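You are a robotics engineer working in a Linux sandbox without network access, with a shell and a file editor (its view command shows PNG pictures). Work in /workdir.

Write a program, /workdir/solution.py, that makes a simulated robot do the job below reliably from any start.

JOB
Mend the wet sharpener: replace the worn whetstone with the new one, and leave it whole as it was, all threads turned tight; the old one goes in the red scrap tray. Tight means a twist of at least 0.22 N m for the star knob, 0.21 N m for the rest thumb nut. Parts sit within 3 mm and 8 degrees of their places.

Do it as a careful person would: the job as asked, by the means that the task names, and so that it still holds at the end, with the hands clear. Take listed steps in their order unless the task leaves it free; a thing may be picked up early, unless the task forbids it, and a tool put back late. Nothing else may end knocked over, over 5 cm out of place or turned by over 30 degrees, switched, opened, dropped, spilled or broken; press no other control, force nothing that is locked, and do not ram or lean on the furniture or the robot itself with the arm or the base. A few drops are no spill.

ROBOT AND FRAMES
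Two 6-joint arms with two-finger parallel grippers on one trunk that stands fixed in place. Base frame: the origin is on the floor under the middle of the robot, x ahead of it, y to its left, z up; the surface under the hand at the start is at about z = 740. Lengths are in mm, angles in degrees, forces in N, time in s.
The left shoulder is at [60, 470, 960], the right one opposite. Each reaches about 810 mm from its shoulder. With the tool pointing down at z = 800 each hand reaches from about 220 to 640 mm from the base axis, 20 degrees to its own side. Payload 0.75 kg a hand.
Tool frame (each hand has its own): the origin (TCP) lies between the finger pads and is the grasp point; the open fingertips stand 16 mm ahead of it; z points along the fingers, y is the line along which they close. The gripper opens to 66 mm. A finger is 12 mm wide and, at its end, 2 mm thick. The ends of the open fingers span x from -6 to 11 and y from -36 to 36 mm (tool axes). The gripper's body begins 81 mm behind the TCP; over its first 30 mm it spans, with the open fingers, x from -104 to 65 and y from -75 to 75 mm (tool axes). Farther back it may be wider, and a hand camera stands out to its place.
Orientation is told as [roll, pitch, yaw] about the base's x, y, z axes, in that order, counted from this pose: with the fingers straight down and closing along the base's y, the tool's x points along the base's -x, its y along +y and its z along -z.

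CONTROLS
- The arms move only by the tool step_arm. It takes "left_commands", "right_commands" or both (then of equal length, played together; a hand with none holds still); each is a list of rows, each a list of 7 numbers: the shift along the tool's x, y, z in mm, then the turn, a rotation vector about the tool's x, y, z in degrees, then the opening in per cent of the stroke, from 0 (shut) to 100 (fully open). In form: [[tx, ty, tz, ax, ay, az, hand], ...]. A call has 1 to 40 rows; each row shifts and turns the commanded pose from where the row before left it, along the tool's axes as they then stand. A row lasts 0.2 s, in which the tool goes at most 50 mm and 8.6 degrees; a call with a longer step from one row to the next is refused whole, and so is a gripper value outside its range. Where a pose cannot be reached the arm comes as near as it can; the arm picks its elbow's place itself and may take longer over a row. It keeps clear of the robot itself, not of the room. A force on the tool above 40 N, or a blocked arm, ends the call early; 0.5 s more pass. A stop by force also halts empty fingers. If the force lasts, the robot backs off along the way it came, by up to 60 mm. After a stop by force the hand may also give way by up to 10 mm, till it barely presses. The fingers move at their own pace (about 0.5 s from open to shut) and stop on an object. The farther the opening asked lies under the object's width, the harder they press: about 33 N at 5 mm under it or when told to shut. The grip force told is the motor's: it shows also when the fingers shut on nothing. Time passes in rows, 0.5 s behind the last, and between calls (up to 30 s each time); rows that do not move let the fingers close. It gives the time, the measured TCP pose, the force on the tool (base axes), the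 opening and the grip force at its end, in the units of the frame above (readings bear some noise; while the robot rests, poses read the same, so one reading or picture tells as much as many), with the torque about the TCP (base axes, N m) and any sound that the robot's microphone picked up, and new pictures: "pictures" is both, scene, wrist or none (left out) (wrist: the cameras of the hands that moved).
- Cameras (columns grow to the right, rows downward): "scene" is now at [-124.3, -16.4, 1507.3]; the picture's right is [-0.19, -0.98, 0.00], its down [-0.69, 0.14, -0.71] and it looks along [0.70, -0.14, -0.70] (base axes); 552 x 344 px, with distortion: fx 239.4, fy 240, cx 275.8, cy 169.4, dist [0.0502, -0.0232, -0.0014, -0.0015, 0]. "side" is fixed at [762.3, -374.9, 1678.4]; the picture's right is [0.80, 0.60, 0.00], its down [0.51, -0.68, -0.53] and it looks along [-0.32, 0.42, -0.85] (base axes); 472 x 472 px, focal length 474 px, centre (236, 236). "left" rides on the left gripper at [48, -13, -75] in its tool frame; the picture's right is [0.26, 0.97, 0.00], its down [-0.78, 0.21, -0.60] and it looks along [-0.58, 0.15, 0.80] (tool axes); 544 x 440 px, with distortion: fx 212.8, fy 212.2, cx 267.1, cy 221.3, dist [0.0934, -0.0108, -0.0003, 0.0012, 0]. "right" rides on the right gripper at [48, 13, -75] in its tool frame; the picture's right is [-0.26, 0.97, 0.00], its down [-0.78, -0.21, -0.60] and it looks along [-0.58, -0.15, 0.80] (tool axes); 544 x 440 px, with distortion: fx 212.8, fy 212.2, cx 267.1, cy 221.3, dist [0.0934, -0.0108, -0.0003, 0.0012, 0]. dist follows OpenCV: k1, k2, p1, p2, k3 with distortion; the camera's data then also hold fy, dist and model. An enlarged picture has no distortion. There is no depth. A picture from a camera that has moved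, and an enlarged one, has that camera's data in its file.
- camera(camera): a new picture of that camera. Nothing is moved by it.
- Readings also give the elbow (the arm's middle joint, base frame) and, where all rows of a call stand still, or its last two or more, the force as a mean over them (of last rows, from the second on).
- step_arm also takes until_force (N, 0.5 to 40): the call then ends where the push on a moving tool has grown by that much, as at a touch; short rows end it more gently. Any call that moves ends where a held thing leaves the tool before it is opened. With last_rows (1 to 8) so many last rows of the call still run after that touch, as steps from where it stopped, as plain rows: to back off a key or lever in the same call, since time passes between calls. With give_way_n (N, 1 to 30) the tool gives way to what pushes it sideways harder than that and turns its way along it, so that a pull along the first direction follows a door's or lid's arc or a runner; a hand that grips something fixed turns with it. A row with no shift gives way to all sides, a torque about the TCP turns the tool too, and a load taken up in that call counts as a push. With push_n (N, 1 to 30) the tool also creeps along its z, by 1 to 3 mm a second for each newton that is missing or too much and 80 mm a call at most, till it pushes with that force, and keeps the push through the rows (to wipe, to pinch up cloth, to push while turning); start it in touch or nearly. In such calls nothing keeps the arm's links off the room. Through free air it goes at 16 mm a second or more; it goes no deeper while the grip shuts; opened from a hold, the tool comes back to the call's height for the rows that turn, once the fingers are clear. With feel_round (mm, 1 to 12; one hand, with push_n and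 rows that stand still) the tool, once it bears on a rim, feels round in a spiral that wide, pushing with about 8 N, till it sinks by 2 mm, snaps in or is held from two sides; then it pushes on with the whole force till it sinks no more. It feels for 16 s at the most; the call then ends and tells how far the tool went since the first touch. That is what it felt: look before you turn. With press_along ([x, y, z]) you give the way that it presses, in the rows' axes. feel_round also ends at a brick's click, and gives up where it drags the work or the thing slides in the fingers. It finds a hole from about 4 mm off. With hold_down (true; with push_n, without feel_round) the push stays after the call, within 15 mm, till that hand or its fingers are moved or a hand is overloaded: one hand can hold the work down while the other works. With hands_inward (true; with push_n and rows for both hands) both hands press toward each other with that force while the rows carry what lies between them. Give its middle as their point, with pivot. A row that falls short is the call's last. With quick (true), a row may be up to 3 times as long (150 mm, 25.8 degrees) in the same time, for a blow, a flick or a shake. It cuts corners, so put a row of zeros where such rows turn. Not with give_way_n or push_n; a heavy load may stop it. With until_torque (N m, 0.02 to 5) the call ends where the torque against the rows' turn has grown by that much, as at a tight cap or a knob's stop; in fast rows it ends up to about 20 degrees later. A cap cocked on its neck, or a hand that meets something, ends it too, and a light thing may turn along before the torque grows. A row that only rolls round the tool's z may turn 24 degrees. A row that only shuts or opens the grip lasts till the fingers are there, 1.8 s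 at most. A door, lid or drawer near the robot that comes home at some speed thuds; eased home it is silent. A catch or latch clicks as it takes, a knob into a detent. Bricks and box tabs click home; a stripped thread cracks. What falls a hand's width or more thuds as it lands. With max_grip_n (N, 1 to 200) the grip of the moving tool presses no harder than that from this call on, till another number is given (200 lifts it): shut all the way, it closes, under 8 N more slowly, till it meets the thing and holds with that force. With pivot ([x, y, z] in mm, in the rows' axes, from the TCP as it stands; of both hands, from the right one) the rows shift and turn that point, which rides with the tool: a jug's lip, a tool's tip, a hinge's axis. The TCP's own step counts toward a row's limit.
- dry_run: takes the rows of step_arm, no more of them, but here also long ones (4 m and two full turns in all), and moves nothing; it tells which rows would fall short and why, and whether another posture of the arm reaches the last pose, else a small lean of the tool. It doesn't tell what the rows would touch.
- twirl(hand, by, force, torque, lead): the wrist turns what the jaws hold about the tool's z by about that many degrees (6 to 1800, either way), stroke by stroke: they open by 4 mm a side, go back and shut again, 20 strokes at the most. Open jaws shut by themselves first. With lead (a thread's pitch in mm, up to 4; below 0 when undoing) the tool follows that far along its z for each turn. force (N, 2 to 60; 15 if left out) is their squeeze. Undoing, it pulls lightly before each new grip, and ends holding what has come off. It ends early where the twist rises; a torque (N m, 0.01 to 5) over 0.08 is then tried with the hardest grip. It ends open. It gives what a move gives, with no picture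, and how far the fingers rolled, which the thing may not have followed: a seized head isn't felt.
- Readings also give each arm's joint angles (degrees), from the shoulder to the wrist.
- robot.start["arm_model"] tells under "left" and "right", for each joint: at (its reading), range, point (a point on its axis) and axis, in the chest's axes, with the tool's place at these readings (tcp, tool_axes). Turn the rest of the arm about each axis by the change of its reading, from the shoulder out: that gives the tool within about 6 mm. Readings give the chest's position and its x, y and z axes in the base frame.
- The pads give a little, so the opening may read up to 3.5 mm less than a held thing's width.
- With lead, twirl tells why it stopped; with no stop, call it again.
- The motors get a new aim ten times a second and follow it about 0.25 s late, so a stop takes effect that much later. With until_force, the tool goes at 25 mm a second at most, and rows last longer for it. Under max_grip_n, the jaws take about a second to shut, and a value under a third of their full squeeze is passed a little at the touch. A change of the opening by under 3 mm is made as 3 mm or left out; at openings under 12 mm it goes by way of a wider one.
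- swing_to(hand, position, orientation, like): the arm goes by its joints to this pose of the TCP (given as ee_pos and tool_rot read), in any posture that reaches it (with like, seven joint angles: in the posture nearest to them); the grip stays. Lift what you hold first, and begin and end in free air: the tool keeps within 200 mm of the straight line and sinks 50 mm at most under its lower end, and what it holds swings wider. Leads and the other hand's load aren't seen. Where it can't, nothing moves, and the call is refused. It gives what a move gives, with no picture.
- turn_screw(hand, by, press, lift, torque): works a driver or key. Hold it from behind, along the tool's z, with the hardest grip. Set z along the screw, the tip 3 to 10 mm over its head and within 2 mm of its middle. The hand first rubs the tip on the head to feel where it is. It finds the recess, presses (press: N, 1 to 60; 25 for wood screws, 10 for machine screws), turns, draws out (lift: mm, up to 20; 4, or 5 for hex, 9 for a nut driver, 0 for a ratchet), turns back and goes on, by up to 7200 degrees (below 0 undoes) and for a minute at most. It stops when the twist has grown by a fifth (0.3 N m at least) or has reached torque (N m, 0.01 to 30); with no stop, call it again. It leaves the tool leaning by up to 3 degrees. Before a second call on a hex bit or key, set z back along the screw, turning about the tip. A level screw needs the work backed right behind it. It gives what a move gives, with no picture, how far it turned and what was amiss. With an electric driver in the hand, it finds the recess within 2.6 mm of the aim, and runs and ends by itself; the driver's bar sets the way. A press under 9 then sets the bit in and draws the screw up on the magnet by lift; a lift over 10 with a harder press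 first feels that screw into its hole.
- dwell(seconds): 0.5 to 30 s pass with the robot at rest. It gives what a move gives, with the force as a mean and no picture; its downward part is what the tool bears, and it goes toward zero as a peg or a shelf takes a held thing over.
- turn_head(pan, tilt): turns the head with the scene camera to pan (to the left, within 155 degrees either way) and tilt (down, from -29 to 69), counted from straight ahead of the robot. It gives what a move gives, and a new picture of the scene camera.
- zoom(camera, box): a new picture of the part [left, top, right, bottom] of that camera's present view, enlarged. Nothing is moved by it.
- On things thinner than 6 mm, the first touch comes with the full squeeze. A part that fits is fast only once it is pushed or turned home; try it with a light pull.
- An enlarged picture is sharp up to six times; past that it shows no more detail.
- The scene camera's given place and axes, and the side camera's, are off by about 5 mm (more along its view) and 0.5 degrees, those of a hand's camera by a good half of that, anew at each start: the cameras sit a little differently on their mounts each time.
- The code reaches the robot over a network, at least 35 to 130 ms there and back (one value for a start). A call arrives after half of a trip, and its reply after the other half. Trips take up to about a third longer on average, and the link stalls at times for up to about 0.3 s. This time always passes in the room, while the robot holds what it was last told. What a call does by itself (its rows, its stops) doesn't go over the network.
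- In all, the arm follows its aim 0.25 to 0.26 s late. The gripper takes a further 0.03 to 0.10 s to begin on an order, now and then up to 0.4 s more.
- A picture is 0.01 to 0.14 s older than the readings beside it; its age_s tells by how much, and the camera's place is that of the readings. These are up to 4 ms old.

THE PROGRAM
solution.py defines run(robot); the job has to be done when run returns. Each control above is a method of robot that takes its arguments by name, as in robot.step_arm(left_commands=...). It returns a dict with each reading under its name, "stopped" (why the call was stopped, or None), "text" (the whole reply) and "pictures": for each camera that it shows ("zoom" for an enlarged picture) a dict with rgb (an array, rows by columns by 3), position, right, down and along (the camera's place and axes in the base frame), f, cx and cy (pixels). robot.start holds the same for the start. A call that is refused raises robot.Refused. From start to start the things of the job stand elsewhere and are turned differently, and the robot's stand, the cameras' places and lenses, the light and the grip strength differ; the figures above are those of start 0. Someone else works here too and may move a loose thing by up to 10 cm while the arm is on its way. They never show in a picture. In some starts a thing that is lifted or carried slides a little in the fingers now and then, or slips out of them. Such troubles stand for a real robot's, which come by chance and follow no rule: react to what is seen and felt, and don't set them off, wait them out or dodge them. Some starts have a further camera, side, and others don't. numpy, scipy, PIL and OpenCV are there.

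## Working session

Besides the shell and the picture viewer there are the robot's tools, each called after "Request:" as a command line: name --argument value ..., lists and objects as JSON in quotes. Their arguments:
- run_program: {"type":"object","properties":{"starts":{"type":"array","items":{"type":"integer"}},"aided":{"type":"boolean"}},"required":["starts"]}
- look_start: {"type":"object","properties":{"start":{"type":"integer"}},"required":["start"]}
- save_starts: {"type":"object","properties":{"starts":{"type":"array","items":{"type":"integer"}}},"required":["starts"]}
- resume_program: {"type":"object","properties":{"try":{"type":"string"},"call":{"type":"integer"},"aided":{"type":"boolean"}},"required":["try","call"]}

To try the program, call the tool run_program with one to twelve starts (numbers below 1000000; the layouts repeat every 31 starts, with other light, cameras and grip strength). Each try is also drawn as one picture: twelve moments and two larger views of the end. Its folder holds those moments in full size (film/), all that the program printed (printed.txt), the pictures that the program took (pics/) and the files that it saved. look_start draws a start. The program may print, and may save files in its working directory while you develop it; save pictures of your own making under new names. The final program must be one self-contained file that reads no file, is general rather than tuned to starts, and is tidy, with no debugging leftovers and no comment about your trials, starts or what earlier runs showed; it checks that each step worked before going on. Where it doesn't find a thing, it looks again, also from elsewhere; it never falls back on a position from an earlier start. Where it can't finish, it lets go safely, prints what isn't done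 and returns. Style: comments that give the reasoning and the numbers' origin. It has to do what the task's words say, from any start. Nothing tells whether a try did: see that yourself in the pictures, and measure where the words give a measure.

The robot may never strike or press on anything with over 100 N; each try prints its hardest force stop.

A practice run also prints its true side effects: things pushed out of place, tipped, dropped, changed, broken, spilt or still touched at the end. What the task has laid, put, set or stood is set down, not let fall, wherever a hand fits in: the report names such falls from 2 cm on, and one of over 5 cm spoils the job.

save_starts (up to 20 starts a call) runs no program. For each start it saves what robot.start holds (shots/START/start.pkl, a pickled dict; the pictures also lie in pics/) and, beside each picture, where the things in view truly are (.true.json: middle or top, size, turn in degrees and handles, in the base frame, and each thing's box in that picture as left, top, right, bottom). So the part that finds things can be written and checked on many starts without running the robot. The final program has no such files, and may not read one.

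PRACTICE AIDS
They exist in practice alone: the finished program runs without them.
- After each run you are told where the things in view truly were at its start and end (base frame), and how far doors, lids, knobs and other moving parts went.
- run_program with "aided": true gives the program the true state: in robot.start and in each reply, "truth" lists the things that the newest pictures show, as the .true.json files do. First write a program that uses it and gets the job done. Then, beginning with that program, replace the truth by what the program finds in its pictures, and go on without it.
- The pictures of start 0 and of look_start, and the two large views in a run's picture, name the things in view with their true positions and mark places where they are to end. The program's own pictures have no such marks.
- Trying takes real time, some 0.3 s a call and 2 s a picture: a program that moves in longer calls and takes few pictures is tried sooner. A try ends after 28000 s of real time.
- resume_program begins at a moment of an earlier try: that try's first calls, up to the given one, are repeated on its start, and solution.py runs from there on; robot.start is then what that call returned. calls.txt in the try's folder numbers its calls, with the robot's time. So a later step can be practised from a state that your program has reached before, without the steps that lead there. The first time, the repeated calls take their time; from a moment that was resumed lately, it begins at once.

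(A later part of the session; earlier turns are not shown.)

Request:
run_program --starts '[152,153,154,155,156,157,158,159,160,161,162,163]'

```text
start 152: the program ran to its end; ended at 1493 s after 941 calls; force stops 0; side effects: none; picture: runs/038_start152/film.png
truly, at the start (base frame, mm): new whetstone middle [550.0, 175.0, 774.0], turned -90.0 degrees; stone flange middle [465.0, -100.0, 864.0], turned -90.0 degrees; tool rest middle [418.0, -100.0, 874.0], turned -90.0 degrees; drip feeder middle [557.0, -100.0, 891.0], turned -90.0 degrees; star knob middle [465.0, -100.0, 881.0], turned -90.0 degrees; rest thumb nut middle [418.0, -5.0, 881.0], turned -90.0 degrees; rest thumb nut middle [418.0, -195.0, 881.0], turned -90.0 degrees; worn whetstone middle [465.0, -100.0, 847.0], turned -90.0 degrees; red scrap tray top [535.0, -375.0, 756.0], turned 90.0 degrees; wet sharpener middle [490.0, -100.0, 820.0], turned -90.0 degrees; sharpener board middle [495.0, -100.0, 752.0], turned -90.0 degrees
truly, at the end (base frame, mm): new whetstone middle [465.0, -101.0, 847.0], turned -46.0 degrees; stone flange middle [465.0, -100.0, 864.0], turned -91.0 degrees; tool rest middle [418.0, -100.0, 874.0], turned -90.0 degrees; drip feeder middle [556.0, -100.0, 891.0], turned -90.0 degrees; star knob middle [465.0, -100.0, 881.0], turned -35.0 degrees; rest thumb nut middle [418.0, -5.0, 881.0], turned -86.0 degrees; rest thumb nut middle [418.0, -195.0, 881.0], turned -62.0 degrees; worn whetstone middle [536.0, -376.0, 766.0], turned -30.0 degrees; red scrap tray top [535.0, -375.0, 756.0], turned 90.0 degrees; green boot sock middle [525.0, 558.0, 743.0], its own corners (two of the hem, then the upper outer ends) [[353.0, 603.0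, 746.0], [526.0, 472.0, 741.0], [713.0, 566.0, 742.0], [674.0, 636.0, 745.0]], the middle of its top edge [512.0, 570.0, 742.0], 100% lying open; red scrap tray middle [535.0, -375.0, 763.0], turned -90.0 degrees; green boot sock middle [525.0, 686.0, 743.0], its own corners (two of the hem, then the upper outer ends) [[353.0, 731.0, 746.0], [526.0, 600.0, 741.0], [713.0, 694.0, 742.0], [674.0, 764.0, 745.0]], the middle of its top edge [512.0, 698.0, 742.0], 100% lying open

start 153: the program ran to its end; ended at 1475 s after 947 calls; force stops 0; side effects: none; picture: runs/038_start153/film.png
truly, at the start (base frame, mm): new whetstone middle [450.0, 325.0, 774.0], turned -90.0 degrees; stone flange middle [365.0, 50.0, 864.0], turned -90.0 degrees; tool rest middle [318.0, 50.0, 874.0], turned -90.0 degrees; drip feeder middle [457.0, 50.0, 891.0], turned -90.0 degrees; star knob middle [365.0, 50.0, 881.0], turned -90.0 degrees; rest thumb nut middle [318.0, 145.0, 881.0], turned -90.0 degrees; rest thumb nut middle [318.0, -45.0, 881.0], turned -90.0 degrees; worn whetstone middle [365.0, 50.0, 847.0], turned -90.0 degrees; red scrap tray top [435.0, -225.0, 756.0], turned 90.0 degrees; wet sharpener middle [390.0, 50.0, 820.0], turned -90.0 degrees; red scrap tray middle [435.0, -225.0, 763.0], turned -90.0 degrees; sharpener board middle [395.0, 50.0, 752.0], turned -90.0 degrees; sharpener leaflet middle [670.0, 133.0, 873.0], turned -93.0 degrees
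truly, at the end (base frame, mm): new whetstone middle [365.0, 50.0, 847.0], turned -32.0 degrees; stone flange middle [365.0, 50.0, 864.0], turned -89.0 degrees; tool rest middle [319.0, 50.0, 874.0], turned -90.0 degrees; drip feeder middle [458.0, 50.0, 891.0], turned -90.0 degrees; star knob middle [365.0, 50.0, 881.0], turned -39.0 degrees; rest thumb nut middle [318.0, 145.0, 881.0], turned -48.0 degrees; rest thumb nut middle [318.0, -45.0, 881.0], turned -54.0 degrees; worn whetstone middle [435.0, -225.0, 766.0], turned -44.0 degrees; red scrap tray top [435.0, -225.0, 756.0], turned 90.0 degrees; green boot sock middle [425.0, 708.0, 743.0], its own corners (two of the hem, then the upper outer ends) [[253.0, 753.0, 746.0], [426.0, 622.0, 741.0], [613.0, 716.0, 742.0], [574.0, 786.0, 745.0]], the middle of its top edge [412.0, 720.0, 742.0], 100% lying open

start 154: the program ran to its end; ended at 1583 s after 956 calls; force stops 0; side effects: none; picture: runs/038_start154/film.png
truly, at the start (base frame, mm): new whetstone middle [550.0, 125.0, 774.0], turned -90.0 degrees; stone flange middle [465.0, -150.0, 864.0], turned -90.0 degrees; tool rest middle [418.0, -150.0, 874.0], turned -90.0 degrees; drip feeder middle [557.0, -150.0, 891.0], turned -90.0 degrees; star knob middle [465.0, -150.0, 881.0], turned -90.0 degrees; rest thumb nut middle [418.0, -55.0, 881.0], turned -90.0 degrees; rest thumb nut middle [418.0, -245.0, 881.0], turned -90.0 degrees; worn whetstone middle [465.0, -150.0, 847.0], turned -90.0 degrees; red scrap tray top [535.0, -425.0, 756.0], turned 90.0 degrees; wet sharpener middle [490.0, -150.0, 820.0], turned -90.0 degrees; sharpener board middle [495.0, -150.0, 752.0], turned -90.0 degrees; red scrap tray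 middle [535.0, -425.0, 763.0], turned -90.0 degrees
truly, at the end (base frame, mm): new whetstone middle [466.0, -150.0, 847.0], turned -2.0 degrees; stone flange middle [465.0, -150.0, 864.0], turned -91.0 degrees; tool rest middle [419.0, -150.0, 874.0], turned -90.0 degrees; drip feeder middle [558.0, -149.0, 891.0], turned -90.0 degrees; star knob middle [465.0, -150.0, 881.0], turned -39.0 degrees; rest thumb nut middle [418.0, -55.0, 881.0], turned -120.0 degrees; rest thumb nut middle [418.0, -245.0, 881.0], turned -76.0 degrees; worn whetstone middle [536.0, -425.0, 766.0], turned -14.0 degrees; red scrap tray top [535.0, -425.0, 756.0], turned 90.0 degrees; green boot sock middle [525.0, 508.0, 743.0], its own corners (two of the hem, then the upper outer ends) [[353.0, 553.0, 746.0], [526.0, 422.0, 741.0], [713.0, 516.0, 742.0], [674.0, 586.0, 745.0]], the middle of its top edge [512.0, 520.0, 742.0], 100% lying open; red scrap tray middle [535.0, -425.0, 763.0], turned -90.0 degrees; green boot sock middle [525.0, 636.0, 743.0], its own corners (two of the hem, then the upper outer ends) [[353.0, 681.0, 746.0], [526.0, 550.0, 741.0], [713.0, 644.0, 742.0], [674.0, 714.0, 745.0]], the middle of its top edge [512.0, 648.0, 742.0], 100% lying open
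Trying to fit the new stone: stopped in row 10 (right hand): the held thing left the tool; the commanded pose is now the measured one.

start 155: the program ran to its end; ended at 1462 s after 924 calls; force stops 0; side effects: none; picture: runs/038_start155/film.png
truly, at the start (base frame, mm): new whetstone middle [500.0, 325.0, 774.0], turned -90.0 degrees; stone flange middle [415.0, 50.0, 864.0], turned -90.0 degrees; tool rest middle [368.0, 50.0, 874.0], turned -90.0 degrees; drip feeder middle [507.0, 50.0, 891.0], turned -90.0 degrees; star knob middle [415.0, 50.0, 881.0], turned -90.0 degrees; rest thumb nut middle [368.0, 145.0, 881.0], turned -90.0 degrees; rest thumb nut middle [368.0, -45.0, 881.0], turned -90.0 degrees; worn whetstone middle [415.0, 50.0, 847.0], turned -90.0 degrees; red scrap tray top [485.0, -225.0, 756.0], turned 90.0 degrees; wet sharpener middle [440.0, 50.0, 820.0], turned -90.0 degrees; red scrap tray middle [485.0, -225.0, 763.0], turned -90.0 degrees; sharpener board middle [445.0, 50.0, 752.0], turned -90.0 degrees
truly, at the end (base frame, mm): new whetstone middle [415.0, 50.0, 847.0], turned -32.0 degrees; stone flange middle [415.0, 50.0, 864.0], turned -89.0 degrees; tool rest middle [368.0, 50.0, 874.0], turned -90.0 degrees; drip feeder middle [508.0, 50.0, 891.0], turned -90.0 degrees; star knob middle [415.0, 50.0, 881.0], turned -37.0 degrees; rest thumb nut middle [368.0, 145.0, 881.0], turned -45.0 degrees; rest thumb nut middle [368.0, -45.0, 881.0], turned 24.0 degrees; worn whetstone middle [482.0, -227.0, 766.0], turned -44.0 degrees; red scrap tray top [485.0, -225.0, 756.0], turned 90.0 degrees; green boot sock middle [475.0, 708.0, 743.0], its own corners (two of the hem, then the upper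 outer ends) [[303.0, 753.0, 746.0], [476.0, 622.0, 741.0], [663.0, 716.0, 742.0], [624.0, 786.0, 745.0]], the middle of its top edge [462.0, 720.0, 742.0], 100% lying open

start 156: the program ran to its end; ended at 1541 s after 958 calls; force stops 0; side effects: none; picture: runs/038_start156/film.png
truly, at the start (base frame, mm): new whetstone middle [550.0, 175.0, 774.0], turned -90.0 degrees; stone flange middle [465.0, -100.0, 864.0], turned -90.0 degrees; tool rest middle [418.0, -100.0, 874.0], turned -90.0 degrees; drip feeder middle [557.0, -100.0, 891.0], turned -90.0 degrees; star knob middle [465.0, -100.0, 881.0], turned -90.0 degrees; rest thumb nut middle [418.0, -5.0, 881.0], turned -90.0 degrees; rest thumb nut middle [418.0, -195.0, 881.0], turned -90.0 degrees; worn whetstone middle [465.0, -100.0, 847.0], turned -90.0 degrees; red scrap tray top [535.0, -375.0, 756.0], turned 90.0 degrees; wet sharpener middle [490.0, -100.0, 820.0], turned -90.0 degrees; sharpener board middle [495.0, -100.0, 752.0], turned -90.0 degrees
truly, at the end (base frame, mm): new whetstone middle [465.0, -100.0, 847.0], turned -46.0 degrees; stone flange middle [465.0, -99.0, 864.0], turned 120.0 degrees; tool rest middle [418.0, -100.0, 874.0], turned -90.0 degrees; drip feeder middle [557.0, -99.0, 891.0], turned -90.0 degrees; star knob middle [465.0, -100.0, 881.0], turned -37.0 degrees; rest thumb nut middle [418.0, -5.0, 881.0], turned -163.0 degrees; rest thumb nut middle [418.0, -195.0, 881.0], turned -121.0 degrees; worn whetstone middle [535.0, -375.0, 766.0], turned -29.0 degrees; red scrap tray top [535.0, -375.0, 756.0], turned 90.0 degrees; green boot sock middle [525.0, 558.0, 743.0], its own corners (two of the hem, then the upper outer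 ends) [[353.0, 603.0, 746.0], [526.0, 472.0, 741.0], [713.0, 566.0, 742.0], [674.0, 637.0, 745.0]], the middle of its top edge [512.0, 570.0, 742.0], 100% lying open; red scrap tray middle [535.0, -375.0, 763.0], turned -90.0 degrees; green boot sock middle [525.0, 686.0, 743.0], its own corners (two of the hem, then the upper outer ends) [[353.0, 731.0, 746.0], [526.0, 600.0, 741.0], [713.0, 694.0, 742.0], [674.0, 765.0, 745.0]], the middle of its top edge [512.0, 698.0, 742.0], 100% lying open

start 157: the program ran to its end; ended at 1719 s after 1029 calls; force stops 0; side effects: none; picture: runs/038_start157/film.png
truly, at the start (base frame, mm): new whetstone middle [500.0, 275.0, 774.0], turned -90.0 degrees; stone flange middle [415.0, 0.0, 864.0], turned -90.0 degrees; tool rest middle [368.0, 0.0, 874.0], turned -90.0 degrees; drip feeder middle [507.0, 0.0, 891.0], turned -90.0 degrees; star knob middle [415.0, 0.0, 881.0], turned -90.0 degrees; rest thumb nut middle [368.0, 95.0, 881.0], turned -90.0 degrees; rest thumb nut middle [368.0, -95.0, 881.0], turned -90.0 degrees; worn whetstone middle [415.0, 0.0, 847.0], turned -90.0 degrees; red scrap tray top [485.0, -275.0, 756.0], turned 90.0 degrees; wet sharpener middle [440.0, 0.0, 820.0], turned -90.0 degrees; sharpener board middle [445.0, 0.0, 752.0], turned -90.0 degrees; red scrap tray middle [485.0, -275.0, 763.0], turned -90.0 degrees
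truly, at the end (base frame, mm): new whetstone middle [415.0, 0.0, 847.0], turned -32.0 degrees; stone flange middle [416.0, 0.0, 864.0], turned -106.0 degrees; tool rest middle [368.0, 1.0, 874.0], turned -89.0 degrees; drip feeder middle [507.0, 0.0, 891.0], turned -90.0 degrees; star knob middle [415.0, 0.0, 881.0], turned -56.0 degrees; rest thumb nut middle [368.0, 95.0, 881.0], turned -117.0 degrees; rest thumb nut middle [368.0, -95.0, 881.0], turned -116.0 degrees; worn whetstone middle [484.0, -277.0, 766.0], turned -29.0 degrees; red scrap tray top [485.0, -275.0, 756.0], turned 90.0 degrees; green boot sock middle [475.0, 658.0, 743.0], its own corners (two of the hem, then the upper outer ends) [[303.0, 703.0, 746.0], [476.0, 572.0, 741.0], [663.0, 666.0, 742.0], [624.0, 736.0, 745.0]], the middle of its top edge [462.0, 670.0, 742.0], 100% lying open; green boot sock middle [475.0, 786.0, 743.0], its own corners (two of the hem, then the upper outer ends) [[303.0, 831.0, 746.0], [476.0, 700.0, 741.0], [663.0, 794.0, 742.0], [624.0, 864.0, 745.0]], the middle of its top edge [462.0, 798.0, 742.0], 100% lying open
Trying to take off the tool rest: stopped in row 4 (left hand): the held thing left the tool; the commanded pose is now the measured one.
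Trying to fit and tighten the left thumb nut: stopped in row 5 (left hand): the held thing left the tool; the commanded pose is now the measured one.

start 158: the program ran to its end; ended at 1480 s after 945 calls; force stops 0; side effects: none; picture: runs/038_start158/film.png
truly, at the start (base frame, mm): new whetstone middle [500.0, 375.0, 774.0], turned -90.0 degrees; stone flange middle [415.0, 100.0, 864.0], turned -90.0 degrees; tool rest middle [368.0, 100.0, 874.0], turned -90.0 degrees; drip feeder middle [507.0, 100.0, 891.0], turned -90.0 degrees; star knob middle [415.0, 100.0, 881.0], turned -90.0 degrees; rest thumb nut middle [368.0, 195.0, 881.0], turned -90.0 degrees; rest thumb nut middle [368.0, 5.0, 881.0], turned -90.0 degrees; worn whetstone middle [415.0, 100.0, 847.0], turned -90.0 degrees; red scrap tray top [485.0, -175.0, 756.0], turned 90.0 degrees; wet sharpener middle [440.0, 100.0, 820.0], turned -90.0 degrees; sharpener board middle [445.0, 100.0, 752.0], turned -90.0 degrees; red scrap tray middle [485.0, -175.0, 763.0], turned -90.0 degrees
truly, at the end (base frame, mm): new whetstone middle [415.0, 100.0, 847.0], turned -31.0 degrees; stone flange middle [414.0, 101.0, 864.0], turned -89.0 degrees; tool rest middle [368.0, 100.0, 874.0], turned -90.0 degrees; drip feeder middle [507.0, 100.0, 891.0], turned -90.0 degrees; star knob middle [415.0, 100.0, 881.0], turned -70.0 degrees; rest thumb nut middle [368.0, 195.0, 881.0], turned -61.0 degrees; rest thumb nut middle [368.0, 5.0, 881.0], turned -48.0 degrees; worn whetstone middle [484.0, -175.0, 766.0], turned -107.0 degrees; red scrap tray top [485.0, -175.0, 756.0], turned 90.0 degrees; green boot sock middle [475.0, 758.0, 743.0], its own corners (two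 of the hem, then the upper outer ends) [[303.0, 803.0, 746.0], [476.0, 672.0, 741.0], [663.0, 766.0, 742.0], [624.0, 837.0, 745.0]], the middle of its top edge [462.0, 770.0, 742.0], 100% lying open

start 159: the program ran to its end; ended at 1557 s after 935 calls; force stops 0; side effects: none; picture: runs/038_start159/film.png
truly, at the start (base frame, mm): new whetstone middle [500.0, 125.0, 774.0], turned -90.0 degrees; stone flange middle [415.0, -150.0, 864.0], turned -90.0 degrees; tool rest middle [368.0, -150.0, 874.0], turned -90.0 degrees; drip feeder middle [507.0, -150.0, 891.0], turned -90.0 degrees; star knob middle [415.0, -150.0, 881.0], turned -90.0 degrees; rest thumb nut middle [368.0, -55.0, 881.0], turned -90.0 degrees; rest thumb nut middle [368.0, -245.0, 881.0], turned -90.0 degrees; worn whetstone middle [415.0, -150.0, 847.0], turned -90.0 degrees; red scrap tray top [485.0, -425.0, 756.0], turned 90.0 degrees; wet sharpener middle [440.0, -150.0, 820.0], turned -90.0 degrees; sharpener board middle [445.0, -150.0, 752.0], turned -90.0 degrees
truly, at the end (base frame, mm): new whetstone middle [415.0, -150.0, 847.0], turned -47.0 degrees; stone flange middle [415.0, -150.0, 864.0], turned 120.0 degrees; tool rest middle [369.0, -149.0, 874.0], turned -90.0 degrees; drip feeder middle [508.0, -150.0, 891.0], turned -90.0 degrees; star knob middle [415.0, -150.0, 881.0], turned -37.0 degrees; rest thumb nut middle [368.0, -55.0, 881.0], turned -62.0 degrees; rest thumb nut middle [368.0, -245.0, 881.0], turned -68.0 degrees; worn whetstone middle [486.0, -425.0, 766.0], turned -14.0 degrees; red scrap tray top [485.0, -425.0, 756.0], turned 90.0 degrees; green boot sock middle [475.0, 508.0, 743.0], its own corners (two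 of the hem, then the upper outer ends) [[303.0, 553.0, 746.0], [476.0, 422.0, 741.0], [663.0, 516.0, 742.0], [624.0, 587.0, 745.0]], the middle of its top edge [462.0, 520.0, 742.0], 100% lying open; red scrap tray middle [485.0, -425.0, 763.0], turned -90.0 degrees; green boot sock middle [475.0, 636.0, 743.0], its own corners (two of the hem, then the upper outer ends) [[303.0, 681.0, 746.0], [476.0, 550.0, 741.0], [663.0, 644.0, 742.0], [624.0, 715.0, 745.0]], the middle of its top edge [462.0, 648.0, 742.0], 100% lying open
Trying to fit and tighten the right thumb nut: stopped in row 5 (right hand): the held thing left the tool; the commanded pose is now the measured one.

start 160: the program ran to its end; ended at 1488 s after 916 calls; force stops 0; side effects: none; picture: runs/038_start160/film.png
truly, at the start (base frame, mm): new whetstone middle [550.0, 125.0, 774.0], turned -90.0 degrees; stone flange middle [465.0, -150.0, 864.0], turned -90.0 degrees; tool rest middle [418.0, -150.0, 874.0], turned -90.0 degrees; drip feeder middle [557.0, -150.0, 891.0], turned -90.0 degrees; star knob middle [465.0, -150.0, 881.0], turned -90.0 degrees; rest thumb nut middle [418.0, -55.0, 881.0], turned -90.0 degrees; rest thumb nut middle [418.0, -245.0, 881.0], turned -90.0 degrees; worn whetstone middle [465.0, -150.0, 847.0], turned -90.0 degrees; red scrap tray top [535.0, -425.0, 756.0], turned 90.0 degrees; wet sharpener middle [490.0, -150.0, 820.0], turned -90.0 degrees; sharpener board middle [495.0, -150.0, 752.0], turned -90.0 degrees; red scrap tray middle [535.0, -425.0, 763.0], turned -90.0 degrees
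truly, at the end (base frame, mm): new whetstone middle [465.0, -150.0, 847.0], turned -60.0 degrees; stone flange middle [465.0, -150.0, 864.0], turned 120.0 degrees; tool rest middle [418.0, -150.0, 874.0], turned -90.0 degrees; drip feeder middle [556.0, -150.0, 891.0], turned -90.0 degrees; star knob middle [465.0, -150.0, 881.0], turned -39.0 degrees; rest thumb nut middle [418.0, -55.0, 881.0], turned 21.0 degrees; rest thumb nut middle [418.0, -245.0, 881.0], turned -48.0 degrees; worn whetstone middle [537.0, -425.0, 766.0], turned -14.0 degrees; red scrap tray top [535.0, -425.0, 756.0], turned 90.0 degrees; green boot sock middle [525.0, 508.0, 743.0], its own corners (two of the hem, then the upper outer ends) [[353.0, 553.0, 746.0], [526.0, 422.0, 741.0], [713.0, 516.0, 742.0], [674.0, 587.0, 745.0]], the middle of its top edge [512.0, 520.0, 742.0], 100% lying open; red scrap tray middle [535.0, -425.0, 763.0], turned -90.0 degrees; green boot sock middle [525.0, 636.0, 743.0], its own corners (two of the hem, then the upper outer ends) [[353.0, 681.0, 746.0], [526.0, 550.0, 741.0], [713.0, 644.0, 742.0], [674.0, 715.0, 745.0]], the middle of its top edge [512.0, 648.0, 742.0], 100% lying open

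start 161: the program ran to its end; ended at 1505 s after 950 calls; force stops 0; side effects: none; picture: runs/038_start161/film.png
truly, at the start (base frame, mm): new whetstone middle [550.0, 175.0, 774.0], turned -90.0 degrees; stone flange middle [465.0, -100.0, 864.0], turned -90.0 degrees; tool rest middle [418.0, -100.0, 874.0], turned -90.0 degrees; drip feeder middle [557.0, -100.0, 891.0], turned -90.0 degrees; star knob middle [465.0, -100.0, 881.0], turned -90.0 degrees; rest thumb nut middle [418.0, -5.0, 881.0], turned -90.0 degrees; rest thumb nut middle [418.0, -195.0, 881.0], turned -90.0 degrees; worn whetstone middle [465.0, -100.0, 847.0], turned -90.0 degrees; red scrap tray top [535.0, -375.0, 756.0], turned 90.0 degrees; wet sharpener middle [490.0, -100.0, 820.0], turned -90.0 degrees; sharpener board middle [495.0, -100.0, 752.0], turned -90.0 degrees
truly, at the end (base frame, mm): new whetstone middle [465.0, -100.0, 847.0], turned -45.0 degrees; stone flange middle [465.0, -99.0, 864.0], turned 120.0 degrees; tool rest middle [417.0, -101.0, 874.0], turned -90.0 degrees; drip feeder middle [558.0, -99.0, 891.0], turned -90.0 degrees; star knob middle [465.0, -100.0, 881.0], turned -38.0 degrees; rest thumb nut middle [418.0, -5.0, 881.0], turned 3.0 degrees; rest thumb nut middle [418.0, -195.0, 881.0], turned -68.0 degrees; worn whetstone middle [536.0, -375.0, 766.0], turned -28.0 degrees; red scrap tray top [535.0, -375.0, 756.0], turned 90.0 degrees; green boot sock middle [525.0, 558.0, 743.0], its own corners (two of the hem, then the upper outer ends) [[353.0, 603.0, 746.0], [526.0, 472.0, 741.0], [713.0, 566.0, 742.0], [674.0, 637.0, 745.0]], the middle of its top edge [512.0, 570.0, 742.0], 100% lying open; red scrap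 tray middle [535.0, -375.0, 763.0], turned -90.0 degrees; green boot sock middle [525.0, 686.0, 743.0], its own corners (two of the hem, then the upper outer ends) [[353.0, 731.0, 746.0], [526.0, 600.0, 741.0], [713.0, 694.0, 742.0], [674.0, 765.0, 745.0]], the middle of its top edge [512.0, 698.0, 742.0], 100% lying open
Trying to take off the left thumb nut: it is not between the fingers.

start 162: the program ran to its end; ended at 1553 s after 927 calls; force stops 0; side effects: none; picture: runs/038_start162/film.png
truly, at the start (base frame, mm): new whetstone middle [450.0, 325.0, 774.0], turned -90.0 degrees; stone flange middle [365.0, 50.0, 864.0], turned -90.0 degrees; tool rest middle [318.0, 50.0, 874.0], turned -90.0 degrees; drip feeder middle [457.0, 50.0, 891.0], turned -90.0 degrees; star knob middle [365.0, 50.0, 881.0], turned -90.0 degrees; rest thumb nut middle [318.0, 145.0, 881.0], turned -90.0 degrees; rest thumb nut middle [318.0, -45.0, 881.0], turned -90.0 degrees; worn whetstone middle [365.0, 50.0, 847.0], turned -90.0 degrees; red scrap tray top [435.0, -225.0, 756.0], turned 90.0 degrees; wet sharpener middle [390.0, 50.0, 820.0], turned -90.0 degrees; red scrap tray middle [435.0, -225.0, 763.0], turned -90.0 degrees; sharpener board middle [395.0, 50.0, 752.0], turned -90.0 degrees
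truly, at the end (base frame, mm): new whetstone middle [366.0, 51.0, 847.0], turned -32.0 degrees; stone flange middle [365.0, 50.0, 864.0], turned -89.0 degrees; tool rest middle [319.0, 49.0, 874.0], turned -90.0 degrees; drip feeder middle [458.0, 50.0, 891.0], turned -90.0 degrees; star knob middle [365.0, 50.0, 881.0], turned -127.0 degrees; rest thumb nut middle [318.0, 145.0, 881.0], turned -7.0 degrees; rest thumb nut middle [318.0, -45.0, 881.0], turned -51.0 degrees; worn whetstone middle [434.0, -224.0, 766.0], turned -30.0 degrees; red scrap tray top [435.0, -225.0, 756.0], turned 90.0 degrees; green boot sock middle [425.0, 708.0, 743.0], its own corners (two of the hem, then the upper outer ends) [[253.0, 753.0, 746.0], [426.0, 622.0, 741.0], [613.0, 716.0, 742.0], [574.0, 786.0, 745.0]], the middle of its top edge [412.0, 720.0, 742.0], 100% lying open

start 163: the program ran to its end; ended at 996 s after 338 calls; force stops 0; side effects: none; picture: runs/038_start163/film.png
truly, at the start (base frame, mm): new whetstone middle [550.0, 225.0, 774.0], turned -90.0 degrees; stone flange middle [465.0, -50.0, 864.0], turned -90.0 degrees; tool rest middle [418.0, -50.0, 874.0], turned -90.0 degrees; drip feeder middle [557.0, -50.0, 891.0], turned -90.0 degrees; star knob middle [465.0, -50.0, 881.0], turned -90.0 degrees; rest thumb nut middle [418.0, 45.0, 881.0], turned -90.0 degrees; rest thumb nut middle [418.0, -145.0, 881.0], turned -90.0 degrees; worn whetstone middle [465.0, -50.0, 847.0], turned -90.0 degrees; red scrap tray top [535.0, -325.0, 756.0], turned 90.0 degrees; wet sharpener middle [490.0, -50.0, 820.0], turned -90.0 degrees; red scrap tray middle [535.0, -325.0, 763.0], turned -90.0 degrees; sharpener board middle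 [495.0, -50.0, 752.0], turned -90.0 degrees
truly, at the end (base frame, mm): new whetstone middle [550.0, 225.0, 774.0], turned -90.0 degrees; stone flange middle [465.0, -50.0, 864.0], turned -90.0 degrees; tool rest middle [438.0, -132.0, 850.0], turned -24.0 degrees; drip feeder middle [364.0, -390.0, 788.0], turned -180.0 degrees; star knob middle [465.0, -50.0, 881.0], turned -90.0 degrees; rest thumb nut middle [370.0, 220.0, 760.0], turned -98.0 degrees; rest thumb nut middle [367.0, -282.0, 760.0], turned -34.0 degrees; worn whetstone middle [465.0, -50.0, 847.0], turned -90.0 degrees; red scrap tray top [535.0, -325.0, 756.0], turned 90.0 degrees; green boot sock middle [525.0, 608.0, 743.0], its own corners (two of the hem, then the upper outer ends) [[353.0, 653.0, 746.0], [526.0, 522.0, 741.0], [713.0, 616.0, 742.0], [674.0, 686.0, 745.0]], the middle of its top edge [512.0, 620.0, 742.0], 100% lying open; green boot sock middle [525.0, 736.0, 743.0], its own corners (two of the hem, then the upper outer ends) [[353.0, 781.0, 746.0], [526.0, 650.0, 741.0], [713.0, 744.0, 742.0], [674.0, 814.0, 745.0]], the middle of its top edge [512.0, 748.0, 742.0], 100% lying open
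Trying to take off the tool rest: stopped in row 6 (right hand): the held thing left the tool; the commanded pose is now the measured one.
Trying to take off the tool rest: neither hand can bring it to its place.
Trying to take off the tool rest: it is not between the fingers.
Trying to take off the tool rest: neither hand can bring it to its place.
Trying to take off the tool rest: neither hand can bring it to its place.
Trying to take off the tool rest: the fingers came down on something.
Giving up: no attempt worked. Not done: take off the tool rest; take off the star knob; take off the stone flange; put the worn stone in the scrap tray; fit the new stone; fit the stone flange; fit and tighten the star knob; fit the tool rest; fit and tighten the right thumb nut; fit and tighten the left thumb nut; fit the drip feeder.
```

View /workdir/runs/038_start163/film.png

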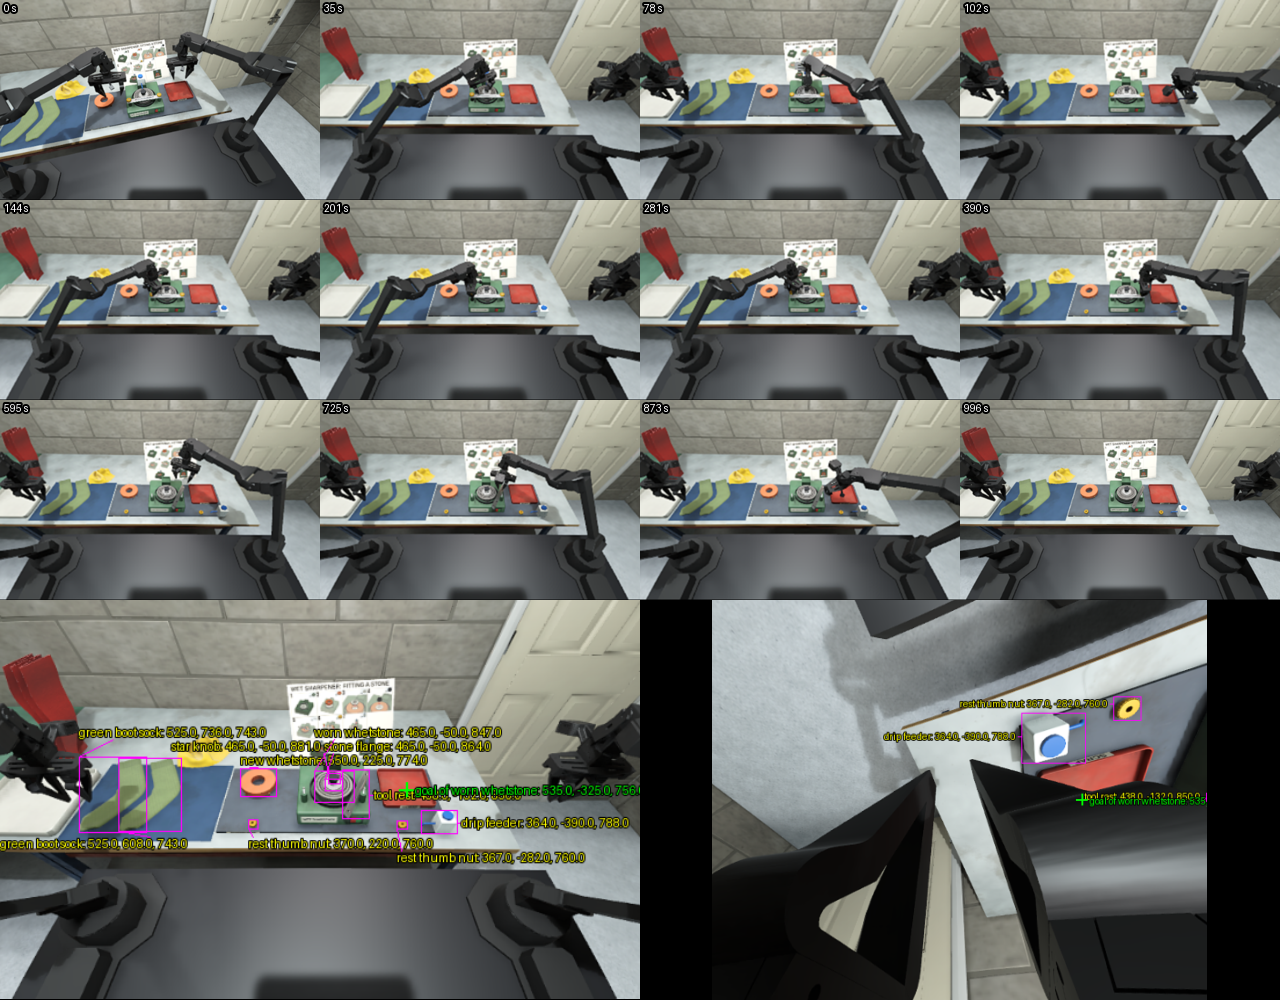

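```bash
cd /workdir && ls runs/038_start163 runs/038_start163/pics | head -150 && tail -70 runs/038_start163/calls.txt | cut -c1-220 && cat t/ppics.py
```

```text
runs/038_start163:
calls.txt
film
film.png
pics
printed.txt
solution.py

runs/038_start163/pics:
000_left.json
000_left.png
000_right.json
000_right.png
000_scene.json
000_scene.png
000_side.json
000_side.png
004_scene.json
004_scene.png
005_zoom.json
005_zoom.png
006_zoom.json
006_zoom.png
007_zoom.json
007_zoom.png
009_zoom.json
009_zoom.png
011_zoom.json
011_zoom.png
014_left.json
014_left.png
017_left.json
017_left.png
020_left.json
020_left.png
024_right.json
024_right.png
027_right.json
027_right.png
030_right.json
030_right.png
033_right.json
033_right.png
045_right.json
045_right.png
058_right.json
058_right.png
077_right.json
077_right.png
081_left.json
081_left.png
086_left.json
086_left.png
164_left.json
164_left.png
167_left.json
167_left.png
171_left.json
171_left.png
182_left.json
182_left.png
194_left.json
194_left.png
198_right.json
198_right.png
202_right.json
202_right.png
272_right.json
272_right.png
274_right.json
274_right.png
279_right.json
279_right.png
289_right.json
289_right.png
301_right.json
301_right.png
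303_right.json
303_right.png
307_right.json
307_right.png
324_right.json
324_right.png
327_right.json
327_right.png
331_right.json
331_right.png
334_right.json
334_right.png
336_zoom.json
336_zoom.png
337_zoom.json
337_zoom.png
341_right.json
341_right.png
343_right.json
343_right.png
345_right.json
345_right.png
348_right.json
348_right.png
352_right.json
352_right.png
356_right.json
356_right.png
362_right.json
362_right.png
365_right.json
365_right.png
369_right.json
369_right.png
372_right.json
372_right.png
376_right.json
376_right.png
380_right.json
380_right.png
384_right.json
384_right.png
269 485.3 s step_arm
270 486.4 s step_arm
271 487.8 s step_arm
272 488.9 s step_arm
273 490.2 s step_arm
274 491.4 s step_arm
275 492.6 s step_arm
276 496.9 s step_arm
277 498.1 s step_arm
278 499.1 s step_arm
279 500.6 s step_arm
280 502.9 s step_arm
281 503.8 s step_arm
282 536.0 s step_arm
283 536.9 s step_arm
284 551.0 s step_arm
285 552.5 s step_arm
286 557.4 s step_arm
287 558.4 s step_arm
288 595.2 s step_arm
289 596.1 s step_arm
290 607.7 s step_arm
291 607.8 s zoom
292 638.0 s zoom
293 672.2 s step_arm
294 673.1 s step_arm
295 682.2 s step_arm
296 683.1 s step_arm
297 692.1 s step_arm
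298 692.9 s step_arm
299 701.0 s step_arm
300 702.1 s step_arm
301 703.2 s step_arm
302 724.8 s step_arm
303 725.6 s step_arm
304 726.5 s step_arm
305 746.1 s step_arm
306 748.0 s step_arm
307 749.9 s step_arm
308 750.9 s step_arm
309 772.6 s step_arm
310 774.1 s step_arm
311 783.1 s step_arm
312 784.0 s step_arm
313 784.8 s step_arm
314 821.5 s step_arm
315 822.4 s step_arm
316 834.9 s step_arm
317 836.3 s step_arm
318 839.0 s step_arm
319 839.8 s step_arm
320 872.9 s step_arm
321 873.8 s step_arm
322 887.3 s step_arm
323 888.8 s step_arm
324 896.5 s step_arm
325 897.4 s step_arm
326 936.0 s step_arm
327 939.7 s step_arm
328 940.6 s step_arm
329 956.9 s step_arm
330 959.9 s step_arm
331 961.2 s step_arm
332 962.0 s step_arm
333 981.2 s step_arm
334 983.1 s step_arm
335 985.0 s step_arm
336 986.4 s step_arm
337 987.9 s step_arm
338 995.9 s step_arm
# ppics.py RUN from to [cols] : wrist pictures of a plain run
import sys,glob,os,json
from PIL import Image,ImageDraw
r,a,b=sys.argv[1],int(sys.argv[2]),int(sys.argv[3]); cols=int(sys.argv[4]) if len(sys.argv)>4 else 4
fs=sorted((int(os.path.basename(f).split('_')[0]),f) for f in glob.glob(f'/workdir/runs/{r}/pics/*.png'))
fs=[f for n,f in fs if a<=n<=b]; s=.8; w,h=int(544*s),int(440*s)
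W=Image.new('RGB',(w*cols,h*((len(fs)+cols-1)//cols)))
for k,f in enumerate(fs):
    i=Image.open(f).convert('RGB').resize((w,h),Image.LANCZOS); ImageDraw.Draw(i).text((4,4),os.path.basename(f),fill=(255,255,0)); W.paste(i,(k%cols*w,k//cols*h))
W.save('/workdir/v/a.png'); print(len(fs))
```

```bash
cd /workdir && python t/ppics.py 038_start163 324 390 4
```

```text
19
```

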